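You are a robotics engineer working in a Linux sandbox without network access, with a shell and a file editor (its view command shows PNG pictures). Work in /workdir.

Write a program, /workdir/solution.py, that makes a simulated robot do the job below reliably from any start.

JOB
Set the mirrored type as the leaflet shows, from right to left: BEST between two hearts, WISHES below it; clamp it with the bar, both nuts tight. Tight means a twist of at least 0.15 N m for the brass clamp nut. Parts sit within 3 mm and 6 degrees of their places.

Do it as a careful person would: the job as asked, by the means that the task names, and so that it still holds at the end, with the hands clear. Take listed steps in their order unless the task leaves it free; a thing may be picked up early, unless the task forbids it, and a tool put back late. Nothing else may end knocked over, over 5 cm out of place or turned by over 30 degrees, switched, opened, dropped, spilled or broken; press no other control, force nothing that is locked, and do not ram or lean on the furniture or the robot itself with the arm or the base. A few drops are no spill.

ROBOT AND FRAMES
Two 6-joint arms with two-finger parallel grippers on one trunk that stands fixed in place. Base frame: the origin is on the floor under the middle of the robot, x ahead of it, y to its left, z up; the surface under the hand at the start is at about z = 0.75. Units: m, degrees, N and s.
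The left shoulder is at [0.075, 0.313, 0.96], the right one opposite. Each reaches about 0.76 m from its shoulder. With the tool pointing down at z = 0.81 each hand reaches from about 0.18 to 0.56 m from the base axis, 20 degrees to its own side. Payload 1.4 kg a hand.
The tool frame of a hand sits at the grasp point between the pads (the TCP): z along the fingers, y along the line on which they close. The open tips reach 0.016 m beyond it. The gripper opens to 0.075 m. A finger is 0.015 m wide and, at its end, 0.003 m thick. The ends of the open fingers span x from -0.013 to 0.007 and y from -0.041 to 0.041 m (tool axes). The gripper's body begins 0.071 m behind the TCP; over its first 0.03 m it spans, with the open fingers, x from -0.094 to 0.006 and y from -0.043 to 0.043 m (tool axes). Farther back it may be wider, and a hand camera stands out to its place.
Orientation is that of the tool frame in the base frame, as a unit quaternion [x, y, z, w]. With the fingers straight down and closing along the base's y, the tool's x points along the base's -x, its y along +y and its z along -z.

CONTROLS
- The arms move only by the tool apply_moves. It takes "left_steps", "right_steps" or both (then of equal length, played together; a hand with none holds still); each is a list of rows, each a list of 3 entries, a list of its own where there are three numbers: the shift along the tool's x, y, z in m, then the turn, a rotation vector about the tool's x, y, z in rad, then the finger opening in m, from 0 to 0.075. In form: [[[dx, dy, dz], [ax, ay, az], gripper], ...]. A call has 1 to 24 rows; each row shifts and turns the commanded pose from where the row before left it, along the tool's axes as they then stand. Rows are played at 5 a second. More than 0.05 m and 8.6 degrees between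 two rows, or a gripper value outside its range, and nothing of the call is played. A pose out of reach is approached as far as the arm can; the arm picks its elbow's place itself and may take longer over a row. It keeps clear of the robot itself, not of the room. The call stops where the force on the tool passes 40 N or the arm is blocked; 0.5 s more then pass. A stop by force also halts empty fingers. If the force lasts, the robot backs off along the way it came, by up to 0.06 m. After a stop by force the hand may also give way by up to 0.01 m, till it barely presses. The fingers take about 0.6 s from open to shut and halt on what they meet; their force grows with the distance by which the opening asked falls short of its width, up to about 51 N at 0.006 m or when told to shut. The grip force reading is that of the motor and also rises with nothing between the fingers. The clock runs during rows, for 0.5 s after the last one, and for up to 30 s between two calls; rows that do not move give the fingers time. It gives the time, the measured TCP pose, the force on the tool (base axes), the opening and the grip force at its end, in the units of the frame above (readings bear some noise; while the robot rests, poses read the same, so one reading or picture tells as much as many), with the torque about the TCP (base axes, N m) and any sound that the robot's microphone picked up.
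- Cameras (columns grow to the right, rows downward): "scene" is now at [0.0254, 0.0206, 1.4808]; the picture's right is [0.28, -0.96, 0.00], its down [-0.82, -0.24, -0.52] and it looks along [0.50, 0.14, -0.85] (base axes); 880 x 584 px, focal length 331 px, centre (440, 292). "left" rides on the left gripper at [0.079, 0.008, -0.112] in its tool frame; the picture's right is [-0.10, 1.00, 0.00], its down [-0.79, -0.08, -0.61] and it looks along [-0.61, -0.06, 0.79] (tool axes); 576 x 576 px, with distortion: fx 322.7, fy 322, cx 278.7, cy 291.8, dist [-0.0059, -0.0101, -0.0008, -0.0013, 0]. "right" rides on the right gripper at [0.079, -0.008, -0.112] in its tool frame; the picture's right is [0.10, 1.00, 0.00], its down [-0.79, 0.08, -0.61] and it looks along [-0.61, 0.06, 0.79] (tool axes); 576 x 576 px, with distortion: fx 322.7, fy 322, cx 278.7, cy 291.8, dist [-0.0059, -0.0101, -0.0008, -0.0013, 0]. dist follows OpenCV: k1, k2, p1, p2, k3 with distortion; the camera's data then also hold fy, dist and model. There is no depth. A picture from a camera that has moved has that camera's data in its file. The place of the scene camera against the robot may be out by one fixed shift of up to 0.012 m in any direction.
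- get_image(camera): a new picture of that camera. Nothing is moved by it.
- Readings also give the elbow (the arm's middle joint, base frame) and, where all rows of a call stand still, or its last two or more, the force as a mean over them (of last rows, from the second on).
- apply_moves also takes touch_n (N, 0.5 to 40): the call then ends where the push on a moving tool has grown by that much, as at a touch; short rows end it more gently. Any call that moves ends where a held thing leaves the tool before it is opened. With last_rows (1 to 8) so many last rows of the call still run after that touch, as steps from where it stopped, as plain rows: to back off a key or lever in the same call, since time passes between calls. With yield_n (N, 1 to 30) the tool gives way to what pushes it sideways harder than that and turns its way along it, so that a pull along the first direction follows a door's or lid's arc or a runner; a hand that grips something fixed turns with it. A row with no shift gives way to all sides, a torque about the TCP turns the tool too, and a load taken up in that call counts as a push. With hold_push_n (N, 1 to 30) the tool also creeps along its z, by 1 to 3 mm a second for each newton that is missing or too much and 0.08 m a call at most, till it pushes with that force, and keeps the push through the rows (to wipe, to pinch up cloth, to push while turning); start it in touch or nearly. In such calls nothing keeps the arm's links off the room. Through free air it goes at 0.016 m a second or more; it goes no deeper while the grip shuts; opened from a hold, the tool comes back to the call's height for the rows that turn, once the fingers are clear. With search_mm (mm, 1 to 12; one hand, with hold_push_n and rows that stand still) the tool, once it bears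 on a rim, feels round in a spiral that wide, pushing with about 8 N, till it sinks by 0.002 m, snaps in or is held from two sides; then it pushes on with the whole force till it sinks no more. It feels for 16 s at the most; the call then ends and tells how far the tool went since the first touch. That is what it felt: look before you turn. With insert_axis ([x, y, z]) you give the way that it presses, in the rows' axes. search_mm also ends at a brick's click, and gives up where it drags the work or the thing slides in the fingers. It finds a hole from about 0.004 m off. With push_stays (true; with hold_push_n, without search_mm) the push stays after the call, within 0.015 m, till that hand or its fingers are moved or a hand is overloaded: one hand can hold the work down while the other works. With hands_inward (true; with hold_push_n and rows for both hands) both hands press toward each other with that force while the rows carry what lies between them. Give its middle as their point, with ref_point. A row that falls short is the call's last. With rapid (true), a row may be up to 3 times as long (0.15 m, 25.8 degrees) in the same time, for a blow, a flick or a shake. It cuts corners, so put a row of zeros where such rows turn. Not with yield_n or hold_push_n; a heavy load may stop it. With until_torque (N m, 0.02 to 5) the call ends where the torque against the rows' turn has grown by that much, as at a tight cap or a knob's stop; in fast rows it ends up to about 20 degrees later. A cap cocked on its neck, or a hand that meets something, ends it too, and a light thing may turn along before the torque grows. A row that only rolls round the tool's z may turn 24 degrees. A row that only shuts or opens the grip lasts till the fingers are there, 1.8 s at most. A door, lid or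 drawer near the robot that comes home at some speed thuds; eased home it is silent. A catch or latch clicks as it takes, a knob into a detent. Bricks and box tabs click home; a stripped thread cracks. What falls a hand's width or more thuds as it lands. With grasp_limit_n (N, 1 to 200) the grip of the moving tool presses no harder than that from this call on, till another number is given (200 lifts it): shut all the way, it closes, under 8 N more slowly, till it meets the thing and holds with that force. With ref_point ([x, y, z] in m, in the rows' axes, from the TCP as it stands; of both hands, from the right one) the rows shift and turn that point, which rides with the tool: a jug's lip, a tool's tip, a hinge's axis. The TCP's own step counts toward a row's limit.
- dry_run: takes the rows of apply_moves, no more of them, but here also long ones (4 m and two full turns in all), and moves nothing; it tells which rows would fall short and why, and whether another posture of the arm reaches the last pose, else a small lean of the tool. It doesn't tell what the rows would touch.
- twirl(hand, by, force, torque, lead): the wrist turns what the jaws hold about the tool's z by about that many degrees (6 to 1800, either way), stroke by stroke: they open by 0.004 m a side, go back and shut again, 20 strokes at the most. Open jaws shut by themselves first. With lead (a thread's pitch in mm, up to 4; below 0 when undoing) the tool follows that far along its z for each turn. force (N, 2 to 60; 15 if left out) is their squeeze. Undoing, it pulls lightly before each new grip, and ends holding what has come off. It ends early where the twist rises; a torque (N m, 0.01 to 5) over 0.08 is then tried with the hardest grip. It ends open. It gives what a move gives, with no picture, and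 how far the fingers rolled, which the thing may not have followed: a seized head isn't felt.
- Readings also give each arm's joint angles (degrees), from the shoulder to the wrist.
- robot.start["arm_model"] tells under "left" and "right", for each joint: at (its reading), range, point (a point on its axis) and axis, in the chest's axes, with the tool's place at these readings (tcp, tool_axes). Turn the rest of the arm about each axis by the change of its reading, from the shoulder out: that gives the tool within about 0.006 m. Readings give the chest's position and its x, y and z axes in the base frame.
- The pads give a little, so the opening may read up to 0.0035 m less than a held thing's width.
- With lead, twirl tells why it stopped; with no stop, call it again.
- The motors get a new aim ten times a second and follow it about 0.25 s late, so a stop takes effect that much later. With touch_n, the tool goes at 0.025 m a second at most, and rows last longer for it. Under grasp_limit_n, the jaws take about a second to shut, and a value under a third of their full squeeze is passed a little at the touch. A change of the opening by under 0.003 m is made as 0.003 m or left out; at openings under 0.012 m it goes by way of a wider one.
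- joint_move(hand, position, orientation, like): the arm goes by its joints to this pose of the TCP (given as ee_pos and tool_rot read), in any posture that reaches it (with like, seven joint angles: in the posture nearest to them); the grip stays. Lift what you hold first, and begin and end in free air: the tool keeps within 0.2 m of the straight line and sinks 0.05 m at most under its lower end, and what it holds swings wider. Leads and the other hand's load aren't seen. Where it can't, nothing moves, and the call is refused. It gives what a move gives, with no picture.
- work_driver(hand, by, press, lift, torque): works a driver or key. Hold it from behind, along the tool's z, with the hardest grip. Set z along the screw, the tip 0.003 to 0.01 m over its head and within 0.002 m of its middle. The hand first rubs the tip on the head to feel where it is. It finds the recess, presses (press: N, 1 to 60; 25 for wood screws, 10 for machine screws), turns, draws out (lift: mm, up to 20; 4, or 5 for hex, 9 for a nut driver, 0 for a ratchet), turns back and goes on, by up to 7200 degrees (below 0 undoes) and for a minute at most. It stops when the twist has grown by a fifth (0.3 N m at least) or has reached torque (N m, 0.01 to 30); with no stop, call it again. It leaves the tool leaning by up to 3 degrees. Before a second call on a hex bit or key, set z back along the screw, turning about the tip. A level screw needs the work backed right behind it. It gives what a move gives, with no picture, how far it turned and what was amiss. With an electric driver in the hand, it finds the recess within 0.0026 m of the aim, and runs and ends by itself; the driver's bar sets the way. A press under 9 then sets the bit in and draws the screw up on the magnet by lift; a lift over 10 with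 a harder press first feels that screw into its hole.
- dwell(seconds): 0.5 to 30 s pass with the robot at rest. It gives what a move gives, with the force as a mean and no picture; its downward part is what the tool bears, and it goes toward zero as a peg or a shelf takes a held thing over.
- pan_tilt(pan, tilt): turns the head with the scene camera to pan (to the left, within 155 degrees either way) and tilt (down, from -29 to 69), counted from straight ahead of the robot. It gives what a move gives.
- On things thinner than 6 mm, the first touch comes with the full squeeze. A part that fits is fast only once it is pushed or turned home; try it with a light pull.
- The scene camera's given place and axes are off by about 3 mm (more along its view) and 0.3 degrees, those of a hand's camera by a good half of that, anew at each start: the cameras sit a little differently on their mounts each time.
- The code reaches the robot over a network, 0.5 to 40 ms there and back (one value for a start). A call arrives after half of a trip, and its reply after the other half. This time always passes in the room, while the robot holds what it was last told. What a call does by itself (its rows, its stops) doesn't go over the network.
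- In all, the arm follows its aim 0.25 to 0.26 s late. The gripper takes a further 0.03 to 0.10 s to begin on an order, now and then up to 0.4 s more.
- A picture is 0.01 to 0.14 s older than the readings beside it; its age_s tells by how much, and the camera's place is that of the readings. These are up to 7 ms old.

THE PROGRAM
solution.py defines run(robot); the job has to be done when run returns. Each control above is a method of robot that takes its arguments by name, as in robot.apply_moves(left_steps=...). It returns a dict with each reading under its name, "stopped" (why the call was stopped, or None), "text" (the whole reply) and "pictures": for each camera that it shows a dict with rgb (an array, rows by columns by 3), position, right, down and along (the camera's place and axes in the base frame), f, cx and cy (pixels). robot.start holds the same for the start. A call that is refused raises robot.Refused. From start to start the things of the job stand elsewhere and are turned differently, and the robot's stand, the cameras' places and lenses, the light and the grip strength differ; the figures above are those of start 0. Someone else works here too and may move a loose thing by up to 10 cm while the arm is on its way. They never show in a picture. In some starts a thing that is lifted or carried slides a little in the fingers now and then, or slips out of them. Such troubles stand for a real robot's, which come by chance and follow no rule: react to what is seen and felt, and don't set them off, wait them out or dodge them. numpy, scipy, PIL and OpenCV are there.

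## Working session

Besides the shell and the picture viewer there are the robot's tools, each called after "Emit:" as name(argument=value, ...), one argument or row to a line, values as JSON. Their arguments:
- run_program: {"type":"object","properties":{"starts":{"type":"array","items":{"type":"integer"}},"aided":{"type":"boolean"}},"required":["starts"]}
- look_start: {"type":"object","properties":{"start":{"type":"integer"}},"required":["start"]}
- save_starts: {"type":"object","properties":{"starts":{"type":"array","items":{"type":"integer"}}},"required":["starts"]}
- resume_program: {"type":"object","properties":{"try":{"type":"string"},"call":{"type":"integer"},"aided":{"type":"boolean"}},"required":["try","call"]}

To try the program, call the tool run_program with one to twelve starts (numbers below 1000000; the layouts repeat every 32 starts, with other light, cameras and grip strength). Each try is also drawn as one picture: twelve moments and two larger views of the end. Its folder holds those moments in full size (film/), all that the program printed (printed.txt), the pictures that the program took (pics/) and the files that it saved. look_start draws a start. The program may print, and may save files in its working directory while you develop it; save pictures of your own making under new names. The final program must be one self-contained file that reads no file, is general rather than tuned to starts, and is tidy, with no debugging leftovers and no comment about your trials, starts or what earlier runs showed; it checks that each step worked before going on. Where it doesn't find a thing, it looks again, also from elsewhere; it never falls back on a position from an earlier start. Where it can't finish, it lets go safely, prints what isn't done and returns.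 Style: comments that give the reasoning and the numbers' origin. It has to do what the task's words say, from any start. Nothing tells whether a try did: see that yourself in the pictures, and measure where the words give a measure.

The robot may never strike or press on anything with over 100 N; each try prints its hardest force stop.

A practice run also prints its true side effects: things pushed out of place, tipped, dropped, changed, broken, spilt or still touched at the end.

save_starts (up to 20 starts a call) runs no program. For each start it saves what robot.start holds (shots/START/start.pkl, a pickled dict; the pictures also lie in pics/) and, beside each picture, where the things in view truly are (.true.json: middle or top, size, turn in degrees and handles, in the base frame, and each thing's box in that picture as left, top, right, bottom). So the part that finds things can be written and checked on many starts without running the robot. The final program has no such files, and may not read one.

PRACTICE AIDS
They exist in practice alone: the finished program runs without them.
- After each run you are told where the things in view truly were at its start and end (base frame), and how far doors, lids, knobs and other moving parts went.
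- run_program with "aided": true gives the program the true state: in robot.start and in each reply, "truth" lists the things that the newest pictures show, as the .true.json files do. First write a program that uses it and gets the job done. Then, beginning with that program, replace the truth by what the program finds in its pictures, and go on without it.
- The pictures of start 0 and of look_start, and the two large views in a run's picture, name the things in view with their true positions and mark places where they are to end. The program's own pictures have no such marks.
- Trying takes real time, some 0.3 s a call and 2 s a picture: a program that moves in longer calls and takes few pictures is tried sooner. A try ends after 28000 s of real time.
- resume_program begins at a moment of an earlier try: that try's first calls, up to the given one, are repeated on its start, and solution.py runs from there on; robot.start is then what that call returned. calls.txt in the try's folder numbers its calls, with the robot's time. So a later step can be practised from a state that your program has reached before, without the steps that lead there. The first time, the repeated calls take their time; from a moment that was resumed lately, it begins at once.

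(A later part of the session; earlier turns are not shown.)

```bash
cd /workdir && cat src/a_geometry.py src/b_shapes.py src/c_vision.py
```

```text
import copy
import itertools

import cv2
import numpy as np
from scipy.spatial.transform import Rotation

MM = 0.001
EX, EY, EZ = np.eye(3)
HANDS = ("left", "right")


class Failure(Exception):
    """A step didn't work."""


# ---------------------------------------------------------------- poses (4 x 4 matrices)

def pose(rot=None, pos=None):
    out = np.eye(4)
    if rot is not None:
        out[:3, :3] = rot
    if pos is not None:
        out[:3, 3] = pos
    return out


def inv(T):
    return pose(T[:3, :3].T, -T[:3, :3].T @ T[:3, 3])


def rotation(vector):
    return cv2.Rodrigues(np.asarray(vector, float))[0]


def rotvec(R):
    return Rotation.from_matrix(R).as_rotvec()


def about(axis, degrees):
    return rotation(np.asarray(axis, float) * np.radians(degrees))


def apply(T, points):
    return np.asarray(points) @ T[:3, :3].T + T[:3, 3]


def shifted(T, by):
    return pose(T[:3, :3], T[:3, 3] + by)


def unit(v):
    return v / (np.linalg.norm(v, axis=-1, keepdims=True) + 1e-12)


def distance(a, b):
    """Between two poses' origins."""
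    return float(np.linalg.norm(a[:3, 3] - b[:3, 3]))


def angle(a, b):
    """Between two poses' orientations, in degrees."""
    return float(np.degrees(np.arccos(np.clip((np.trace(a[:3, :3].T @ b[:3, :3]) - 1) / 2, -1, 1))))


def heading(v):
    return float(np.degrees(np.arctan2(v[1], v[0])))


def wrap(degrees):
    return (degrees + 180.0) % 360.0 - 180.0


def tool_down(yaw, pitch=0.0, roll=0.0):
    """Fingers down and the camera on the robot's side, then turned by yaw about the vertical.
    pitch turns about the closing line (above 0 the camera comes down), roll tips that line."""
    return about(EZ, yaw) @ about(EX, roll) @ about(EY, -pitch) @ np.diag([-1.0, 1.0, -1.0])


# ---------------------------------------------------------------- the arm
# Link lengths and ranges are those of robot.start["arm_model"]. The joints are counted so that
# both arms share one formula: 1 and 6 about +z, 2 to 4 about +y, 5 about +x.

ARM_BASE = {"left": np.array([0.06, 0.3, 0.96]), "right": np.array([0.06, -0.3, 0.96])}
SHOULDER_OUT, UPPER_ARM, FOREARM, WRIST_LINK = 0.02, 0.264, np.array([0.245, 0.06]), 0.074
WRIST_IN_TOOL = np.array([-0.044, 0.0, -0.1663])
JOINT_LOW = np.radians([-145, -88, 2, -88, -88, -118])
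JOINT_HIGH = np.radians([145, 118, 156, 88, 88, 118])      # the elbow less, as the hand would meet the arm
JOINT_AXES = np.array([EZ, EY, EY, EY, EX, EZ])
JOINT_ZERO = np.radians([0, 0, 90, 90, 0, 0])
LINKS = np.array([[0, 0, 0], [SHOULDER_OUT, 0, 0], [0, 0, UPPER_ARM], [FOREARM[0], 0, FOREARM[1]],
                  [0, 0, -WRIST_LINK], [0, 0, 0]])
FLANGE = pose(np.diag([-1.0, 1.0, -1.0]), [WRIST_IN_TOOL[0], 0.0, WRIST_IN_TOOL[2]])


def joint_frames(hand, q):
    T = pose(pos=ARM_BASE[hand])
    frames = []
    for link, axis, turn in zip(LINKS, JOINT_AXES, q - JOINT_ZERO):
        T = T @ pose(rotation(axis * turn), link)
        frames.append(T)
    return frames


def forward(hand, q):
    return joint_frames(hand, q)[-1] @ FLANGE


def inverse(hand, T):
    """Joint angles (elbow up) for tool poses of shape (..., 4, 4), and the room that is left in
    degrees to the nearest joint's end or to the stretched arm; below 0 is out of reach."""
    R = T[..., :3, :3]
    wrist = T[..., :3, 3] + R @ WRIST_IN_TOOL - ARM_BASE[hand]
    q1 = np.arctan2(wrist[..., 1], wrist[..., 0])
    out = np.stack([np.cos(q1), np.sin(q1), 0 * q1], -1)
    side = np.stack([-np.sin(q1), np.cos(q1), 0 * q1], -1)
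    z = R[..., 2]
    q5 = np.arcsin(np.clip((z * side).sum(-1), -1, 1))
    slope = np.arctan2(-(z * out).sum(-1), -z[..., 2])
    axis5 = out * np.cos(slope)[..., None] - EZ * np.sin(slope)[..., None]
    q6 = np.arctan2(-(R[..., 1] * axis5).sum(-1), -(R[..., 0] * axis5).sum(-1))
    r = np.hypot(wrist[..., 0], wrist[..., 1]) + WRIST_LINK * np.sin(slope) - SHOULDER_OUT
    h = wrist[..., 2] + WRIST_LINK * np.cos(slope)
    fore, span = np.hypot(*FOREARM), np.hypot(r, h)
    cosine = (span ** 2 - UPPER_ARM ** 2 - fore ** 2) / (2 * UPPER_ARM * fore)
    bend = np.arccos(np.clip(cosine, -1, 1))
    q2 = np.arctan2(r, h) - np.arctan2(fore * np.sin(bend), UPPER_ARM + fore * np.cos(bend))
    q3 = bend + np.arctan2(FOREARM[1], FOREARM[0])
    q = np.stack([q1, q2, q3, slope + np.pi - q2 - q3, q5, q6], -1)
    room = np.degrees(np.minimum(q - JOINT_LOW, JOINT_HIGH - q).min(-1))
    # A nearly stretched arm is ill-conditioned: 1 mm of spare span counts as 1 degree of room.
    return q, np.minimum(room, (UPPER_ARM + fore - span) / MM)


def read_pose(reply, hand):
    return pose(Rotation.from_quat(reply[hand + "_tool_rot"]).as_matrix(), reply[hand + "_ee_pos"])


def between(a, b, share):
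    """The pose that lies this share of the way from a to b."""
    turn = rotvec(a[:3, :3].T @ b[:3, :3])
    return pose(a[:3, :3] @ rotation(turn * share), a[:3, 3] + share * (b[:3, 3] - a[:3, 3]))


def row(a, b, gap):
    """The row of apply_moves that leads from pose a to pose b."""
    step = inv(a) @ b
    return [step[:3, 3].tolist(), rotvec(step[:3, :3]).tolist(), float(gap)]
# ---------------------------------------------------------------- solid shapes
# A box is a pose and three half sizes.

def box(low, high, unit_length=MM):
    low, high = np.array(low) * unit_length, np.array(high) * unit_length
    return pose(pos=(low + high) / 2), np.abs(high - low) / 2


def placed(T, boxes):
    return [(T @ frame, half) for frame, half in boxes]


SIGNS = np.array(list(itertools.product((-1, 1), repeat=3)))


def corners(boxes):
    return np.concatenate([apply(frame, SIGNS * half) for frame, half in boxes])


def gaps(points, boxes, limit=0.03):
    """Each point's distance from the nearest box, below 0 inside one, and no more than limit."""
    flat = points.reshape(-1, 3)
    out = np.full(len(flat), limit)
    x, y, z = np.ascontiguousarray(flat.T)
    for frame, half in boxes:
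        middle, span = frame[:3, 3], np.abs(frame[:3, :3]) @ half + limit
        near = np.flatnonzero((np.abs(y - middle[1]) < span[1]) & (z < middle[2] + span[2]))
        near = near[np.abs(x[near] - middle[0]) < span[0]]
        if len(near):
            beyond = np.abs((flat[near] - middle) @ frame[:3, :3]) - half
            gap = np.linalg.norm(np.maximum(beyond, 0), axis=1) + np.minimum(beyond.max(1), 0)
            out[near] = np.minimum(out[near], gap)
    return out.reshape(points.shape[:-1])


def in_sight(points, eye, boxes):
    """Which points an eye, or eyes of shape (n, 1, 3), see past the boxes. Points on a box's
    surface count as outside it."""
    seen = True
    for frame, half in boxes:
        start, way = apply(inv(frame), points), (eye - points) @ frame[:3, :3] + 1e-9
        a, b = (0.1 * MM - half - start) / way, (half - 0.1 * MM - start) / way
        low, high = np.minimum(a, b), np.maximum(a, b)
        enter = np.maximum(np.maximum(low[..., 0], low[..., 1]), low[..., 2])
        leave = np.minimum(np.minimum(high[..., 0], high[..., 1]), high[..., 2])
        seen = seen & ((enter > leave) | (leave < 0) | (enter > 1))
    return seen


# A finger as the other hand's camera shows it, in mm and tool axes: at each z, how far it reaches
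# back along x and how thick it is. Its front edge is straight, at x = 7.
FINGER = np.array([[-62, -90, 25], [-50, -90, 24], [-36, -70, 18], [-22, -45, 12], [-12, -34, 7], [0, -21, 5], [17, -4, 2.5]])
FINGER_FRONT = 7


def finger_points(gap, side, levels):
    points = []
    for z in levels:
        back, thick = (np.interp(z, FINGER[:, 0], FINGER[:, k]) for k in (1, 2))
        for x in np.linspace(back, FINGER_FRONT, int((FINGER_FRONT - back) / (7 if z > -20 else 14)) + 2):
            points += [[x * MM, side * (gap / 2 + y * MM), z * MM] for y in (0, thick)]
    return np.array(points)


def gripper_points(gap):
    """Points on the outside of the hand, and for each the distance that it should keep."""
    fingers = np.concatenate([finger_points(gap, side, (17, 11, 4, -4, -12, -22, -36, -50)) for side in (-1, 1)])
    body = [(x, y, z) for x in np.linspace(-94, 7, 5) for y in (-45, -15, 15, 45) for z in (-55, -85)]
    wrist = [(-44 + 36 * np.cos(a), 36 * np.sin(a), z) for a in np.arange(8) * np.pi / 4 for z in (-130, -195)]
    camera = [(x, y, z) for x, z in ((92, -105), (74, -108), (104, -128), (45, -112)) for y in (-20, 0, 20)]
    points = np.concatenate([fingers, np.array(body + wrist + camera) * MM])
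    # The tips are steered by sight; farther up, an error of 2 degrees in the hand's lean adds to that.
    return points, np.minimum(1.5 * MM + 0.035 * np.linalg.norm(points - [0, 0, 0.017], axis=1), 6 * MM)
# ---------------------------------------------------------------- pictures and edge fitting

MIX = np.array([[0.4, 1, 1], [0.45, 0, -1], [0.15, -1, 0]], np.float32)   # RGB to light, warm, reddish


class View:
    """One picture with its camera's pose; pixel (0, 0) is the middle of the top left pixel."""

    def __init__(self, picture, camera=None):
        self.rgb = np.asarray(picture["rgb"])
        self.focal = np.array([picture["f"], picture.get("fy", picture["f"])], float)
        self.centre = np.array([picture["cx"], picture["cy"]], float) - 0.5
        self.dist = np.asarray(picture.get("dist", np.zeros(5)), float)
        u, _, vt = np.linalg.svd(np.stack([picture["right"], picture["down"], picture["along"]], 1))
        self.given = pose(u @ vt, picture["position"])
        self.camera = self.given if camera is None else camera
        self.free = np.ones(self.rgb.shape[:2], np.uint8)
        # Logarithms make steps of brightness and of colour independent of exposure and colour cast.
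        self.smooth = cv2.GaussianBlur(self.rgb.astype(np.float32), (0, 0), 0.6) + 12.0
        self.channels = np.log(self.smooth) @ MIX
        self.edges = self.nearness = None

    def pixels(self, local):
        """Of points in the camera's own frame."""
        xy = local[..., :2] / np.maximum(local[..., 2:], 0.01)
        x, y = xy[..., 0], xy[..., 1]
        k1, k2, p1, p2, _ = self.dist
        r2 = np.minimum(x * x + y * y, 2.5)
        radial = 1 + k1 * r2 + k2 * r2 * r2
        bent = np.stack([x * radial + 2 * p1 * x * y + p2 * (r2 + 2 * x * x),
                         y * radial + 2 * p2 * x * y + p1 * (r2 + 2 * y * y)], -1)
        return bent * self.focal + self.centre

    def project(self, points):
        return self.pixels(apply(inv(self.camera), points))

    def on_plane(self, px, z):
        """Where the lines of sight through these pixels meet the level plane at height z."""
        px = np.asarray(px, float)
        local = np.concatenate([(px - self.centre) / self.focal, np.ones(px.shape[:-1] + (1,))], -1)
        for _ in range(2):
            local[..., :2] += (px - self.pixels(local)) / self.focal
        rays = local @ self.camera[:3, :3].T
        return self.camera[:3, 3] + rays * ((z - self.camera[2, 3]) / np.minimum(rays[..., 2:], -0.02))

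    def sample(self, image, px):
        flat = np.asarray(px, np.float32).reshape(-1, px.shape[-2] if px.ndim > 2 else 1, 2)
        values = cv2.remap(image, flat, None, cv2.INTER_LINEAR, borderMode=cv2.BORDER_REPLICATE)
        return values.reshape(px.shape[:-1] + image.shape[2:])

    def hide(self, points, margin=3):
        """Takes what a convex thing with these corners covers, and a margin in pixels, out of use."""
        local = apply(inv(self.camera), points)
        if local[:, 2].min() > 0.02:
            hull = cv2.convexHull(np.rint(self.pixels(local)).astype(np.int32))
            cv2.fillConvexPoly(self.free, hull, 0)
            if margin:
                cv2.polylines(self.free, [hull], True, 0, 2 * margin)

    def without(self, boxes, margin=3):
        """A copy in which these boxes are out of use."""
        view = copy.copy(self)
        view.free = self.free.copy()
        for one in boxes:
            view.hide(corners([one]), margin)
        return view

    def sees(self, px, border=4):
        """Which pixels lie in the picture and are in use."""
        h, w = self.free.shape
        x, y = np.rint(px[..., 0]).astype(int), np.rint(px[..., 1]).astype(int)
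        inside = (x >= border) & (x < w - border) & (y >= border) & (y < h - border)
        return inside & (self.free[np.clip(y, 0, h - 1), np.clip(x, 0, w - 1)] > 0)


# An edge point is a row: place (3), tangent (3), kind. Seen from outside a face whose outline runs
# anticlockwise, the kind tells what lies inside the outline.
ANY, DARKER, LIGHTER, GREYER, REDDER = range(5)


def edge_points(outline, kind, step, closed=True, trim=0.0):
    outline = np.asarray(outline, float)
    out = []
    for a, b in zip(outline, np.roll(outline, -1, 0) if closed else outline[1:]):
        length = np.linalg.norm(b - a)
        count = max(1, int(round((length - 2 * trim) / step)))
        along = (trim + (np.arange(count) + 0.5) / count * (length - 2 * trim)) / length
        out.append(np.column_stack([a + along[:, None] * (b - a),
                                    np.tile(np.append((b - a) / length, kind), (count, 1))]))
    return np.concatenate(out)


def rectangle(half_x, half_y, z, x=0.0, y=0.0):
    return np.array([[x + half_x, y + half_y, z], [x - half_x, y + half_y, z],
                     [x - half_x, y - half_y, z], [x + half_x, y - half_y, z]])


def edge_pixels(view, local_pose, edges):
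    """Camera-frame points, their pixels, and the picture's normals that point into the outline."""
    local = apply(local_pose, edges[:, :3])
    px = view.pixels(local)
    tangent = unit(view.pixels(local + 0.2 * MM * edges[:, 3:6] @ local_pose[:3, :3].T) - px)
    return local, px, np.stack([tangent[:, 1], -tangent[:, 0]], 1)


def edge_strength(steps, kind):
    """How well steps of (light, warm, reddish), taken inward, fit each kind of edge."""
    light, warm, reddish = steps[..., 0], steps[..., 1], steps[..., 2]
    return np.select([kind == DARKER, kind == LIGHTER, kind == GREYER, kind == REDDER],
                     [-light, light, -0.5 * warm - 0.5 * light, reddish],
                     np.sqrt(light ** 2 + 0.7 * warm ** 2))


def find_edges(view, px, normal, kind, radius):
    """The offset along each normal of the best edge within radius pixels, and its strength."""
    offsets = np.arange(-radius - 1.0, radius + 1.01, 0.5)
    side = np.stack([-normal[:, 1], normal[:, 0]], 1)
    line = px[:, None] + offsets[:, None] * normal[:, None]
    profile = sum(view.sample(view.smooth, line + k * side[:, None]) for k in (-1, 0, 1))
    # A ratio to the mean, as the logarithm would draw a blurred edge toward its dark side.
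    profile = (profile / profile.mean(1, keepdims=True)) @ MIX
    strength = edge_strength(profile[:, 2:] - profile[:, :-2], kind[:, None])
    offsets = offsets[1:-1]
    inner = strength[:, 1:-1]
    peaks = (inner >= strength[:, :-2]) & (inner >= strength[:, 2:]) & (inner > 0)
    # Beyond about 0.04 a pixel an edge is certain; of two certain ones the nearer is meant.
    merit = peaks * inner / (np.abs(inner) + 0.04) * np.exp(-0.5 * (offsets[1:-1] / radius) ** 2)
    best, rows = merit.argmax(1) + 1, np.arange(len(px))
    before, top, after = (strength[rows, best + k] for k in (-1, 0, 1))
    fraction = np.clip(0.5 * (before - after) / np.minimum(before - 2 * top + after, -1e-6), -0.5, 0.5)
    return offsets[best] + 0.5 * fraction, np.where(merit.max(1) > 0, top, 0.0)


def fit_pose(views, edges_for, start, sigma, radii, prior=None, weak=0.012):
    """Fits a model's pose to the edges in the views, with a shrinking search radius.

    edges_for gives the model's visible edge points for a camera at a place in the model's frame.
    sigma is how far the pose may leave the prior: metres along, radians about the model's axes.
    Returns the pose, the share of the visible points that lie on an edge, and their number."""
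    T, prior = start.copy(), start if prior is None else prior
    stiffness = 1.0 / np.asarray(sigma, float) ** 2
    share, count = 0.0, 0
    for radius in radii:
        found = []
        for view in views:
            local_pose = inv(view.camera) @ T
            edges = edges_for(inv(local_pose)[:3, 3])
            local, px, normal = edge_pixels(view, local_pose, edges)
            keep = view.sees(px) & (local[:, 2] > 0.03)
            if keep.any():
                offset, strength = find_edges(view, px[keep], normal[keep], edges[keep, 6], radius)
                found.append((view, edges[keep, :3], px[keep] + offset[:, None] * normal[keep], normal[keep],
                              np.clip(strength / weak - 1.0, 0.0, 1.0)))
        count = sum(len(f[1]) for f in found)
        if count < 8:
            return T, 0.0, count
        for scale in (0.6 * radius, 0.4 * radius, 0.3 * radius):
            off = inv(prior) @ T
            normal_matrix = np.diag(stiffness)
            gradient = -stiffness * np.concatenate([off[:3, 3], cv2.Rodrigues(off[:3, :3])[0].ravel()])
            good = 0.0
            for view, points, target, normal, trust in found:
                local_pose = inv(view.camera) @ T
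                local = apply(local_pose, points)
                miss = ((target - view.pixels(local)) * normal).sum(1)
                pull = normal * view.focal / local[:, 2:]
                pull = np.column_stack([pull, -(pull * local[:, :2]).sum(1) / local[:, 2]]) @ local_pose[:3, :3]
                jacobian = np.column_stack([pull, np.cross(points, pull)])
                weight = trust / (1 + (miss / max(scale, 0.6)) ** 2) ** 2 / max(scale, 1.0) ** 2
                normal_matrix = normal_matrix + (jacobian.T * weight) @ jacobian
                gradient = gradient + (jacobian.T * weight) @ miss
                good += (trust * (np.abs(miss) < 1.0)).sum()
            step = np.linalg.solve(normal_matrix, gradient)
            T = T @ pose(rotation(step[3:]), step[:3])
            share = good / count
    return T, share, count


def loose(mm, degrees):
    """The sigma of fit_pose; each argument is one number or three."""
    return np.concatenate([np.broadcast_to(mm, 3) * MM, np.radians(np.broadcast_to(degrees, 3))])


def edge_maps(view, kinds, spread):
    """For each kind, 16 maps of how well each pixel's neighbourhood fits an edge of that direction."""
    gx, gy = (cv2.Sobel(view.channels, cv2.CV_32F, *d, scale=0.125) for d in ((1, 0), (0, 1)))
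    kernel = np.ones((2 * spread + 1,) * 2, np.uint8)
    maps = {}
    for kind in kinds:
        size = np.hypot(edge_strength(gx, np.array(kind)), edge_strength(gy, np.array(kind)))
        maps[kind] = []
        for k in range(8 if kind == ANY else 16):
            turn = k * np.pi / 8
            across = edge_strength(gx * np.float32(np.cos(turn)) + gy * np.float32(np.sin(turn)), np.array(kind))
            fit = (np.maximum(across, 0) / (size + 1e-4)) ** 4 * size ** 2 / (size ** 2 + 0.02 ** 2)
            fit = cv2.blur(cv2.dilate(fit * view.free, kernel), kernel.shape)
            maps[kind].append(np.pad(fit, PAD))
        if kind == ANY:
            maps[kind] *= 2
    return maps


PAD = 120


def shift_scores(view, maps, T, edges, reach, stride):
    """The model's fit for each shift of its picture by up to reach pixels, and those shifts."""
    local, px, normal = edge_pixels(view, inv(view.camera) @ T, edges)
    reach = reach // stride * stride
    shifts = np.arange(-reach, reach + 1, stride)
    total = np.zeros((len(shifts),) * 2, np.float32)
    bins = np.rint(np.arctan2(normal[:, 1], normal[:, 0]) / (np.pi / 8)).astype(int) % 16
    h, w = view.free.shape
    for (x, y), k, kind in zip(np.rint(px).astype(int).tolist(), bins.tolist(), edges[:, 6].astype(int).tolist()):
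        if reach - PAD <= x < w + PAD - reach and reach - PAD <= y < h + PAD - reach:
            total += maps[kind][k][y + PAD - reach:y + PAD + reach + 1:stride, x + PAD - reach:x + PAD + reach + 1:stride]
    return total / len(edges), shifts


def moved_in_picture(view, T, shift):
    """The pose, turned about the camera so that its picture shifts by so many pixels."""
    local = apply(inv(view.camera), T[:3, 3])
    wanted = local / local[2] + np.append(shift / view.focal, 0.0)
    swing = pose(rotation(np.cross(unit(local), unit(wanted))))
    return view.camera @ swing @ inv(view.camera) @ T
```

```bash
cd /workdir && cat src/d_chase.py src/e_parts.py src/f_world.py src/g_hand.py
```

```text
# ---------------------------------------------------------------- the chase
# Sizes were measured in close pictures. The chase's frame lies in the middle of its top face,
# x along the red arrow (the letters' up), y to the left.

DESK_Z, BOARD_Z, CHASE_Z, STUD_TOP_Z = 0.750, 0.759, 0.771, 0.792
CHASE_HALF = np.array([45, 125]) * MM
POCKET_HALF = np.array([15.3, 10.35]) * MM
POCKETS = [np.array([x, (k - 2.5) * 24, 0]) * MM for x in (22, -22) for k in range(6)]
TEXT = ["heart", "B", "E", "S", "T", "heart", "W", "I", "S", "H", "E", "S"]   # as POCKETS: from the right
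STUD_Y = 108 * MM
ARROW = np.array([[19.25, 94.45, 0], [27, 94.45, 0], [27, 88.5, 0], [38, 98, 0],
                  [27, 107.5, 0], [27, 101.55, 0], [19.25, 101.55, 0]]) * MM


def chase_edges(step=4 * MM, filled=()):
    """A function that gives the chase's edge points for a camera at a given place."""
    fixed = [edge_points(ARROW, REDDER, step / 2, trim=1 * MM)]
    fixed += [edge_points(rectangle(*POCKET_HALF, 0, *place[:2]), DARKER, step, trim=2 * MM)
              for k, place in enumerate(POCKETS) if k not in filled]
    rim = rectangle(*CHASE_HALF, 0)
    sides = [(a, np.cross(unit(b - a), EZ), edge_points([a, b], GREYER, step, False, 8 * MM))
             for a, b in zip(rim, np.roll(rim, -1, 0))]

    def visible(eye):
        # A side that faces the camera is as grey as the top, so its upper edge doesn't show.
        return np.concatenate(fixed + [points for a, out, points in sides if (eye - a) @ out < 0])
    return visible


def search_picture(view, guesses, reach, coarse=chase_edges(10 * MM)):
    """The three poses, each a guess shifted by up to reach pixels, in which these edges fit best."""
    maps = edge_maps(view, (DARKER, GREYER, REDDER), 1)
    found = []
    for guess in guesses:
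        scores, shifts = shift_scores(view, maps, guess, coarse(apply(inv(guess), view.camera[:3, 3])), reach, 2)
        down, right = np.unravel_index(scores.argmax(), scores.shape)
        found.append((scores.max(), moved_in_picture(view, guess, shifts[[right, down]])))
    return [T for _, T in sorted(found, key=lambda f: -f[0])[:3]]
# ---------------------------------------------------------------- the loose parts
# Sizes (mm) were fitted to close pictures. A block's frame lies in its middle: z toward the letter,
# x the letter's up. Its foot sticks out along x, and the bar clamps it there.

FOOT_TOP, BODY_TOP, LETTER_TOP, FOOT_HALF, BODY_HALF, WIDTH_HALF = -7, 14.1, 15, 14.9, 11, 10

# The mirrored letters as traced from above, "right,up" in mm; further outlines are holes.
LETTERS = {
    "heart": ["0,5.1 -2,6.9 -4.6,7.7 -7.3,6.4 -8.8,3.4 -7.9,.4 0,-7.7 7.9,.4 8.8,3.4 7.3,6.4 4.6,7.7 2,6.9"],
    "B": ["8.2,9.4 -2,9.4 -5.4,8.3 -6.9,6.2 -7.1,4 -6.3,2.1 -4.4,.6 -7,-.9 -8.2,-3.3 -8.1,-5.5 -7,-7.4 -5,-8.7 "
          "-2.2,-9.4 8.2,-9.4", "4.4,1.8 -.8,1.8 -2.7,2.5 -3.3,4.2 -2.8,5.9 -1,6.6 4.4,6.6",
          "4.4,-6.6 -1.6,-6.6 -3.6,-5.8 -4.4,-3.8 -3.7,-1.8 -1.8,-1 4.4,-1"],
    "E": ["7.7,9.4 -7.1,9.4 -7.1,6.6 3.8,6.6 3.8,1.6 -6.3,1.6 -6.3,-1.3 3.8,-1.3 3.8,-6.6 -7.7,-6.6 -7.7,-9.4 7.7,-9.4"],
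    "S": ["-1.5,9.4 -4.2,8.8 -6.4,7.1 -7.3,4.9 -3.8,4.4 -2.1,6.4 .9,6.8 2.8,6.2 3.6,4.4 2.5,2.7 -3.9,1 -6.3,-.4 "
          "-7.8,-3 -7.4,-6.2 -5.7,-8.1 -3.2,-9.2 1.9,-9.4 5,-8.5 7,-6.8 8,-4.6 4.4,-4 2.6,-6.3 -.6,-6.7 -3.3,-5.8 "
          "-4.1,-3.9 -2.6,-2 3.2,-.5 5.6,.7 7.2,3.3 6.8,6.6 5.1,8.3 2.3,9.3"],
    "T": ["8.1,9.4 -8.1,9.4 -8.1,6.6 -1.9,6.6 -1.9,-9.4 1.9,-9.4 1.9,6.6 8.1,6.6"],
    "W": ["-8.8,9.4 -5.4,-9.4 -2.4,-9.4 0,4.5 2.4,-9.4 5.4,-9.4 8.8,9.4 6.2,9.4 3.8,-4.5 1.3,9.4 -1.3,9.4 -3.8,-4.5 "
          "-6.2,9.4"],
    "I": ["1.9,9.4 -1.9,9.4 -1.9,-9.4 1.9,-9.4"],
    "H": ["-4.2,9.4 -8,9.4 -8,-9.4 -4.2,-9.4 -4.2,-1.25 4.2,-1.25 4.2,-9.4 8,-9.4 8,9.4 4.2,9.4 4.2,1.9 -4.2,1.9"],
    "A": ["2.2,9.4 -2.2,9.4 -8.8,-9.4 -5.2,-9.4 -3.6,-4.6 3.6,-4.6 5.2,-9.4 8.8,-9.4", "0,6 2.5,-1.7 -2.5,-1.7"],
    "F": ["6.9,9.4 -7,9.4 -7,6.5 3.1,6.5 3.1,.4 -6.7,.4 -6.7,-2.5 3.1,-2.5 3.1,-9.4 6.9,-9.4"],
    "N": ["8,9.4 3.6,9.4 -4.6,-4.4 -4.6,9.4 -8,9.4 -8,-9.4 -3.5,-9.4 4.6,4.6 4.6,-9.4 8,-9.4"],
}
OUTLINES = {name: [np.array([[float(up), -float(right), LETTER_TOP] for right, up in (p.split(",") for p in text.split())]) * MM
                   for text in texts] for name, texts in LETTERS.items()}
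LETTER_EDGES = {name: np.concatenate([edge_points(outline, DARKER, 2 * MM) for outline in outlines])
                for name, outlines in OUTLINES.items()}
HALF_TURN = pose(about(EZ, 180))


def ring(radius, z, count, kind=ANY):
    turn = np.arange(count) * 2 * np.pi / count
    c, s, flat = np.cos(turn), np.sin(turn), 0 * turn
    return np.column_stack([c * radius * MM, s * radius * MM, flat + z * MM, np.sign(z) * -s, np.sign(z) * c, flat, flat + kind])


def block_outline(step):
    profile = [(FOOT_HALF, -15), (FOOT_HALF, FOOT_TOP), (BODY_HALF, FOOT_TOP), (BODY_HALF, BODY_TOP)]
    profile += [(-x, z) for x, z in reversed(profile)]
    ends = np.array([[(x, y, z) for x, z in profile] for y in (-WIDTH_HALF, WIDTH_HALF)]) * MM
    return np.concatenate([edge_points(end, ANY, step, trim=0.8 * MM) for end in ends]
                          + [edge_points(pair, ANY, step, False, 1 * MM) for pair in zip(*ends)])


class Part:
    """A loose thing. Its kind gives
    shape, hull:  its boxes and its outermost points;
    fine, coarse: its edges;
    stances:      how it can lie, each with the turn after which it looks the same;
    jaws:         the closing line, the middle and distance of the faces that the fingers take, and
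                  the lean about that line from which it safely falls into its first stance;
    depths:       how far the fingertips may pass that middle, the best first;
    asides, tips: how far they may lie beside it, and by how much the closing line may be tipped."""

    glyph, evidence, merit, home = None, 0.0, 1.0, False
    asides, tips = (0, 3, -3), (0,)

    def __init__(self, T):
        self.pose = T

    @property
    def boxes(self):
        return placed(self.pose, self.shape)

    @property
    def name(self):
        return (self.glyph + " " if self.glyph else "") + type(self).__name__.lower()

    @classmethod
    def visible(cls, edges, eye):
        return in_sight(edges[:, :3], eye, cls.shape)

    def edges(self, eye):
        return self.fine[self.visible(self.fine, eye)]


class Block(Part):
    shape = [box((-FOOT_HALF, -WIDTH_HALF, -15), (FOOT_HALF, WIDTH_HALF, FOOT_TOP)),
             box((-BODY_HALF, -WIDTH_HALF, -15), (BODY_HALF, WIDTH_HALF, BODY_TOP))]
    hull = corners(shape)
    fine, coarse = block_outline(2 * MM), block_outline(4.5 * MM)
    # Upright, on its T-shaped side, on its front (leaning on foot and top edge), on its letter.
    stances = [(np.eye(3), 180), (about(EX, 90), 360), (about(EY, 100.4), 360), (about(EX, 180), 180)]
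    # It tips over at 35 degrees about x and at 46 about y.
    jaws, depths = [(EX, 3.6 * EZ, 22, 20), (EY, 0 * EZ, 20, 30), (EZ, 0 * EZ, 30, 0)], (7, 3, 0)

    def edges(self, eye):
        own = super().edges(eye)
        if self.glyph is None or unit(eye - EZ * LETTER_TOP * MM)[2] < 0.3:
            return own
        # The letter is raised and dark all over: on the camera's side its outline is that of its base.
        letter = LETTER_EDGES[self.glyph].copy()
        letter[(np.cross(letter[:, 3:6], EZ) * (eye - letter[:, :3])).sum(1) > 0, 2] = BODY_TOP * MM
        # The face's own rim is so close to the letter that the two would be mistaken.
        return np.concatenate([own[own[:, 2] < (BODY_TOP - 0.1) * MM], letter])


class Nut(Part):
    """A knurled disc, 24 by 10 mm, with its axis along z. Four boxes stand in for the disc."""
    shape = [(pose(about(EZ, turn)), np.array([11.1, 4.6, 5]) * MM) for turn in (0, 45, 90, 135)]
    hull = np.concatenate([ring(12, z, 24)[:, :3] for z in (-5, 5)])
    fine = np.concatenate([ring(11.7, z, 36) for z in (-4.6, 4.6)] + [ring(2.9, z, 12, DARKER) for z in (-5, 5)])
    coarse = fine[::2]
    stances = [(np.eye(3), 0), (about(EX, 90), 180)]
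    jaws, depths = [(about(EZ, turn) @ EX, 0 * EZ, 24, 40) for turn in range(0, 180, 15)], (3, 1, -1)

    @classmethod
    def visible(cls, edges, eye):
        way = unit(eye - edges[:, :3])
        from_side = (way[..., :2] * unit(edges[:, :2])).sum(-1) > 0
        return (way[..., 2] * np.sign(edges[:, 2]) > 0.15) | (from_side & (edges[:, 6] == ANY))


BAR_GRIP = 92      # from the bar's middle; the fingers have room only beyond the rows' ends, at 70
OTHER_END = pose(about(EZ, 180), [0, -2 * BAR_GRIP * MM, 0])


def bar_outline():
    """Only the rounded ends tell where the bar lies lengthwise, so their points lie closer. The holes
    are left out, as their two rims are mistaken for each other."""
    end = np.array([(9.45, 116.7), (8.6, 118.8), (6.45, 119.7), (-6.45, 119.7), (-8.6, 118.8), (-9.45, 116.7)])
    edges = []
    for sign, z in itertools.product((1, -1), (-3.8, 3.8)):
        rim = np.column_stack([sign * np.vstack([end, -end[0]]) - [0, BAR_GRIP], np.full(7, z)]) * MM
        edges += [edge_points(rim[:6], ANY, 1 * MM, False), edge_points(rim[5:], ANY, 4 * MM, False)]
    return np.concatenate(edges)


class Bar(Part):
    """240 by 19 by 8 mm, less its bevels. Its frame lies where it is gripped, y toward the nearer end."""
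    shape = [box((-9.45, -119.7 - BAR_GRIP, -3.8), (9.45, 119.7 - BAR_GRIP, 3.8))]
    hull = np.array([(x, y - BAR_GRIP, z) for x in (-10, 10) for y in range(-120, 121, 10) for z in (-4, 4)]) * MM
    fine = coarse = bar_outline()
    stances = [(np.eye(3), 360)]
    # It may lie so far ahead that only a hand that leans forward reaches it.
    jaws, depths, asides, tips = [(EX, 0 * EZ, 19.2, 0)], (4, 2), (0,), (0, 4, -4, 8, -8, 12, -12, 16, -16, 20, -20)
# ---------------------------------------------------------------- what stands on the desk

class World:
    """The parts, and the fixed things as they were measured from the chase's top, in mm."""

    def __init__(self, chase):
        self.chase, self.parts = chase, []
        self.seen = chase      # as a hand's camera last showed it; the loose board may creep a little
        self.unseen = []       # where parts may lie that aren't known yet
        desk, board, studs = ((z - CHASE_Z) / MM for z in (DESK_Z, BOARD_Z, STUD_TOP_Z))
        self.ground = placed(chase, [box((-600, -900, -200), (600, 900, desk)), box((-65, -330, -200), (125, 330, board))])
        self.studs = placed(chase, [box((-3, y - 3, 0), (3, y + 3, studs)) for y in (-STUD_Y / MM, STUD_Y / MM)])
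        self.frame = placed(chase, [box((-53, -133, -50), (53, 133, 0))])      # the chase in its brackets
        # Behind the board: the leaflet, which leans back by 28 degrees, a box, an organiser and pens.
        leaflet = placed(pose(about(EY, 28), [0.135, 0, desk * MM]), [box((0, 172, -50), (100, 600, 305))])
        self.behind = placed(chase, leaflet + [box((225, -70, -50), (500, 172, 70)), box((178, -240, -50), (500, -140, 85)),
                                               box((205, -700, -50), (500, -70, 150))])
        self.rests = placed(chase, [box((78, y - 5, board), (114, y + 5, -4)) for y in (-60, 60)])
        # What shows edges in a picture without being a loose part: solid things, and the outlines of
        # the board and of the desk's front, and the board's label.
        self.scenery = (self.studs + self.rests + placed(chase, [box((-54, -134, board), (54, 134, 0)),
                                                                 box((-61, 248, board), (-46, 325, board))]))
        outlines = [rectangle(0.095, 0.33, z * MM, 0.03) for z in (board, desk)] + [rectangle(0.3, 0.9, desk * MM, 0.045)]
        self.lines = [apply(chase, np.linspace(a, b, 30)) for outline in outlines for a, b in zip(outline, np.roll(outline, 1, 0))]

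    def floor(self, point):
        """The height of what lies under a point."""
        x, y, _ = apply(inv(self.chase), point)
        if abs(x) < CHASE_HALF[0] and abs(y) < CHASE_HALF[1]:
            return CHASE_Z
        return BOARD_Z if abs(x - 0.03) < 0.095 and abs(y) < 0.33 else DESK_Z

    def boxes(self, but=()):
        return (self.ground + self.studs + self.rests + self.frame + self.behind + self.unseen
                + [one for part in self.parts if part not in but for one in part.boxes])

    def clearance(self, tools, gap, but=(), carried=None, limit=0.03):
        """For each of the tool poses (n, 4, 4), the least distance that the hand has to spare.
        carried are further points in tool axes."""
        points, keep = gripper_points(gap)
        if carried is not None:
            points, keep = np.concatenate([points, carried]), np.append(keep, np.full(len(carried), 2 * MM))
        spread = points @ tools[:, :3, :3].transpose(0, 2, 1) + tools[:, None, :3, 3]
        return (gaps(spread, self.boxes(but), limit) - keep).min(1)
# ---------------------------------------------------------------- one arm with its hand and camera

OPEN = 0.075
ROW_SHIFT, ROW_TURN = 0.045, 8.0      # a little under what a row may hold
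CALL_ROWS = 24
TRAVEL_MARGIN = 0.012                 # a moving arm lags and cuts corners by about a centimetre
FIRST_JOINT_LAG = np.radians(0.12)    # how far it stops short, from its readings
JOINT_SPRINGS = np.array([80, 80, 80, 10, 10, 10.0])      # N m a radian: force readings over the joints' lag
# dry_run refuses poses in which the hand's outermost points come nearer to the chest than this.
CHEST_FRONT, CHEST_HALF = 0.14, 0.40
BULK = np.array([(104, 0, -128), (92, 0, -105), (-94, 45, -55), (-94, -45, -55), (-44, 45, -130), (-44, -45, -130),
                 (-80, 0, -195), (-8, 0, -195)]) * MM


def nudge(x):
    return pose(rotation(x[3:6]), x[:3])


def hide_hand(view, gap, levels=((17, 0, -12), (-12, -22, -36, -62))):
    view.free[385:] = 0      # the gripper's body
    for side, part in itertools.product((-1, 1), levels):
        view.hide(apply(view.tool, finger_points(gap, side, part)), 4)


class Hand:
    """Takes and gives true poses. The readings differ from these by the joints' offsets and a
    shift of the arm's base, which are fitted to pictures of the chase."""

    # Expected sizes: offsets of the six joints, the base's shift and turn, the camera's on its mount.
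    ERROR_SIGMA = np.concatenate([np.radians([0.8, 0.8, 0.8, 4, 4, 4]), loose(15, 0.7), loose(1.2, 0.2)])

    def __init__(self, robot, name):
        self.robot, self.name = robot, name
        self.side = 1.0 if name == "left" else -1.0
        self.reply = robot.start
        self.command = read_pose(robot.start, name)
        self.blank = View(robot.start["pictures"][name])      # for its lens and what the hand hides
        self.blank.tool = self.command
        hide_hand(self.blank, OPEN)
        self.mount = inv(self.command) @ self.blank.given
        self.errors = np.zeros(18)
        self.samples = []
        self.gap = OPEN
        self.margin = 0.05
        self.bias = np.zeros(6)       # shift and turn of the command that bring the tool to its aim
        self.part = self.grip = None  # what the hand holds, and the tool's pose in that part's frame
        self.width = 0.0              # of that part between the fingers
        self.parking, self.parked = pose(tool_down(-20 * self.side), [0.27, 0.44 * self.side, 0.93]), False

    # ---- true poses and readings

    def base(self, errors):
        origin = pose(pos=ARM_BASE[self.name])
        return origin @ nudge(errors[6:12]) @ inv(origin)

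    def true_pose(self, q, errors=None):
        errors = self.errors if errors is None else errors
        return self.base(errors) @ forward(self.name, q + errors[:6])

    def joints(self, T):
        """The readings that put the tool at true poses (..., 4, 4), and the room to the arm's limits."""
        q, room = inverse(self.name, inv(self.base(self.errors)) @ T)
        q = q - self.errors[:6]
        return q, np.minimum(room, np.degrees(np.minimum(q - JOINT_LOW, JOINT_HIGH - q).min(-1)))

    def room(self, T):
        """Also to the robot's own body, for which 3 mm count as a degree."""
        points = BULK @ np.swapaxes(T[..., :3, :3], -1, -2) + T[..., None, :3, 3]
        ahead = np.maximum(points[..., 0] - CHEST_FRONT, np.abs(points[..., 1]) - CHEST_HALF).min(-1)
        return np.minimum(self.joints(T)[1], ahead / (3 * MM))

    @property
    def q(self):
        return inverse(self.name, read_pose(self.reply, self.name))[0]

    @property
    def pose(self):
        return self.true_pose(self.q)

    @property
    def aim(self):
        """The true pose that is commanded."""
        return self.true_pose(inverse(self.name, self.command)[0])

    @property
    def camera_in_tool(self):
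        return self.mount @ nudge(self.errors[12:])

    @property
    def opening(self):
        return self.reply[self.name + "_finger_gap"]

    @property
    def holding(self):
        return self.part is not None and abs(self.opening - self.width) < 5 * MM

    def look(self):
        view = View(self.robot.get_image(camera=self.name)["pictures"][self.name])
        view.q = inverse(self.name, view.given @ inv(self.mount))[0]
        view.tool = self.true_pose(view.q)
        view.camera = view.tool @ self.camera_in_tool
        hide_hand(view, self.opening)
        return view

    def learn(self, view, seen, chase):
        """Refits the errors, given that the chase showed at the pose seen in this view."""
        self.samples.append((view.q, inv(view.camera) @ seen))

        def misses(errors):
            mount, out = self.mount @ nudge(errors[12:]), []
            for q, local in self.samples:
                off = inv(chase) @ self.true_pose(q, errors) @ mount @ local
                # The joints' play leaves about 1 mm and 0.25 degrees that no fixed error explains.
                out.append(np.concatenate([off[:3, 3] / MM, cv2.Rodrigues(off[:3, :3])[0].ravel() / np.radians(0.25)]))
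            return np.array(out)

        for _ in range(3):
            miss = misses(self.errors)
            jacobian = np.stack([(misses(self.errors + 1e-5 * d) - miss).ravel() / 1e-5 for d in np.eye(18)], 1)
            weight = np.repeat(1 / (1 + (miss ** 2).mean(1) / 4), 6) if len(miss) > 3 else np.ones(miss.size)
            self.errors = self.errors - np.linalg.solve(
                (jacobian.T * weight) @ jacobian + np.diag(self.ERROR_SIGMA ** -2),
                (jacobian.T * weight) @ miss.ravel() + self.errors / self.ERROR_SIGMA ** 2)

    # ---- moving

    def line(self, start, end, shift=ROW_SHIFT, turn=ROW_TURN):
        """The joints' readings along a straight way, one set a row."""
        count = int(max(1, np.ceil(distance(start, end) / shift), np.ceil(angle(start, end) / turn)))
        return list(self.joints(np.array([between(start, end, (k + 1) / count) for k in range(count)]))[0])

    def swing(self, a, b):
        """Rows in which each joint turns evenly from readings a to b, which never leaves the reach."""
        poses = [forward(self.name, a + (b - a) * k / 8) for k in range(9)]
        steps = list(zip(poses, poses[1:]))
        count = max(8 * max(max(distance(*s) / ROW_SHIFT, angle(*s) / ROW_TURN) for s in steps),
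                    np.degrees(np.abs(b - a)[:4]).max() / ROW_TURN)
        count = int(np.ceil(count - 1e-3))
        return [a + (b - a) * (k + 1) / count for k in range(count)]

    def play(self, path, gap=None, **options):
        """Plays joint readings as rows; a stop is a failure."""
        self.gap, self.parked = self.gap if gap is None else gap, False
        poses, last = [], self.command
        for q in path:
            T = forward(self.name, q)
            count = int(max(1, np.ceil(distance(last, T) / 0.049), np.ceil(angle(last, T) / 8.5)))
            poses += [between(last, T, (k + 1) / count) for k in range(count)]
            last = T
        poses = poses or [self.command]
        for first in range(0, len(poses), CALL_ROWS):
            part = poses[first:first + CALL_ROWS]
            rows = [row(a, b, self.gap) for a, b in zip([self.command] + part, part)]
            self.reply = self.robot.apply_moves(**{self.name + "_steps": rows}, **options)
            self.command = part[-1]
            if self.reply["stopped"] or "out of reach" in self.reply["text"]:
                why = self.reply["stopped"] or "a pose was out of its reach"
                self.resync()
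                raise Failure(f"the {self.name} hand was stopped: {why}")

    def resync(self):
        """After a row that fell short the robot's command isn't known; this sets it to where the tool is."""
        self.command = read_pose(self.reply, self.name)
        try:
            self.reply = self.robot.joint_move(hand=self.name, position=list(self.reply[self.name + "_ee_pos"]),
                                               orientation=list(self.reply[self.name + "_tool_rot"]),
                                               like=list(self.reply[self.name + "_joint angles"]))
        except self.robot.Refused:
            pass

    def go(self, T, gap=None, shift=ROW_SHIFT, **options):
        self.play(self.line(self.aim, T, shift), gap, **options)

    def biased(self, T):
        return pose(rotation(self.bias[3:]) @ T[:3, :3], T[:3, 3] + self.bias[:3])

    def steer(self, T, gap=None, shift=0.01):
        """Goes to T in free air and learns the bias of the command. Weight and friction leave the
        tool up to a centimetre off, by much the same in steps of one direction."""
        path = self.line(self.aim, self.biased(T), shift)
        # The first joint hardly moves on the way down, so it is led by its friction's angle.
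        path[-1][0] += FIRST_JOINT_LAG * np.tanh((self.joints(T)[0][0] - self.q[0]) / np.radians(0.1))
        self.play(path, gap)
        now = self.pose
        self.bias = self.bias + 0.7 * np.concatenate([T[:3, 3] - now[:3, 3], rotvec(T[:3, :3] @ now[:3, :3].T)])

    def bearing(self, T, point, force):
        """The command with which the tool stays at T while it presses with this force at this point."""
        q = self.joints(self.biased(T))[0]
        frames = joint_frames(self.name, q + self.errors[:6])
        torques = [(frame[:3, :3] @ axis) @ np.cross(point - frame[:3, 3], force) for frame, axis in zip(frames, JOINT_AXES)]
        return q + torques / JOINT_SPRINGS

    def raised(self, T, by, ahead):
        """Higher up and farther ahead, but drawn in toward the shoulder as far as the reach asks for."""
        inward = unit((ARM_BASE[self.name] - T[:3, 3]) * [1, 1, 0])
        ahead = np.clip(ahead - T[0, 3], 0, 0.1)
        options = np.array([shifted(T, by * (EZ + pull * inward) + ahead * EX) for pull in (0.0, 0.2, 0.5, 1.0)])
        return options[np.argmax(np.minimum(self.room(options), 8))]

    def route(self, T, world, gap):
        """The lowest way to T that keeps the margin, or else the one that comes nearest to it."""
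        start, best = self.aim, (-np.inf, None)
        carried = None if self.part is None else apply(inv(self.grip), self.part.hull)
        low = min(start[2, 3], T[2, 3])
        for rise, ahead in itertools.product((0.0, 0.025, 0.05, 0.08, 0.12), (0.0, 0.36)):
            ends = [self.raised(end, max(0.0, rise - 0.7 * (end[2, 3] - low)), ahead) for end in (start, T)]
            stops = self.joints(np.array([start] + ends + [T]))[0]
            fine = np.concatenate([np.linspace(a, b, 2 + int(np.degrees(np.abs(b - a) * [3, 3, 3, 2, 2, 1]).max() / 5))
                                   for a, b in zip(stops, stops[1:])])
            tools = np.array([self.true_pose(q) for q in fine])
            spare = world.clearance(tools, gap, carried=carried, limit=self.margin + 0.01)
            # Near its ends the way can't have more room than the ends themselves.
            steps = [np.linalg.norm(tools[:, :3, 3] - end[:3, 3], axis=1) for end in (start, T)]
            wanted = np.minimum(self.margin, np.minimum(spare[0] + 0.2 * steps[0], spare[-1] + 0.2 * steps[1]) - 2 * MM)
            room = self.room(np.concatenate([tools, ends]))
            merit = min(0.0, (spare - wanted).min(), (room.min() - min(4, room[0] - 0.5, self.room(T) - 0.5)) * MM)
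            if merit > best[0]:
                best = merit, [q for a, b in zip(stops, stops[1:]) for q in self.swing(a, b)]
            if best[0] == 0:
                break
        if best[0] < -0.6 * self.margin:
            raise Failure(f"there is no free way for the {self.name} hand")
        return best[1]

    def travel(self, T, world, gap=None):
        wide = self.opening if self.part is not None else max(self.gap, self.gap if gap is None else gap)
        self.bias = np.zeros(6)
        self.play(self.route(T, world, wide), gap)

    def park(self, world):
        if not self.parked:
            self.travel(self.parking, world)
            self.parked = True

    def viewpoint(self, target, R, away, lead=25.0):
        """The tool pose at which the camera sees the target from that far, lead degrees off the
        fingers' line; about 25 puts it in the free part of the picture, above the fingertips."""
        sight = R @ np.array([-np.sin(np.radians(lead)), 0.0, np.cos(np.radians(lead))])
        return pose(R, target - away * sight - R @ self.mount[:3, 3])
```

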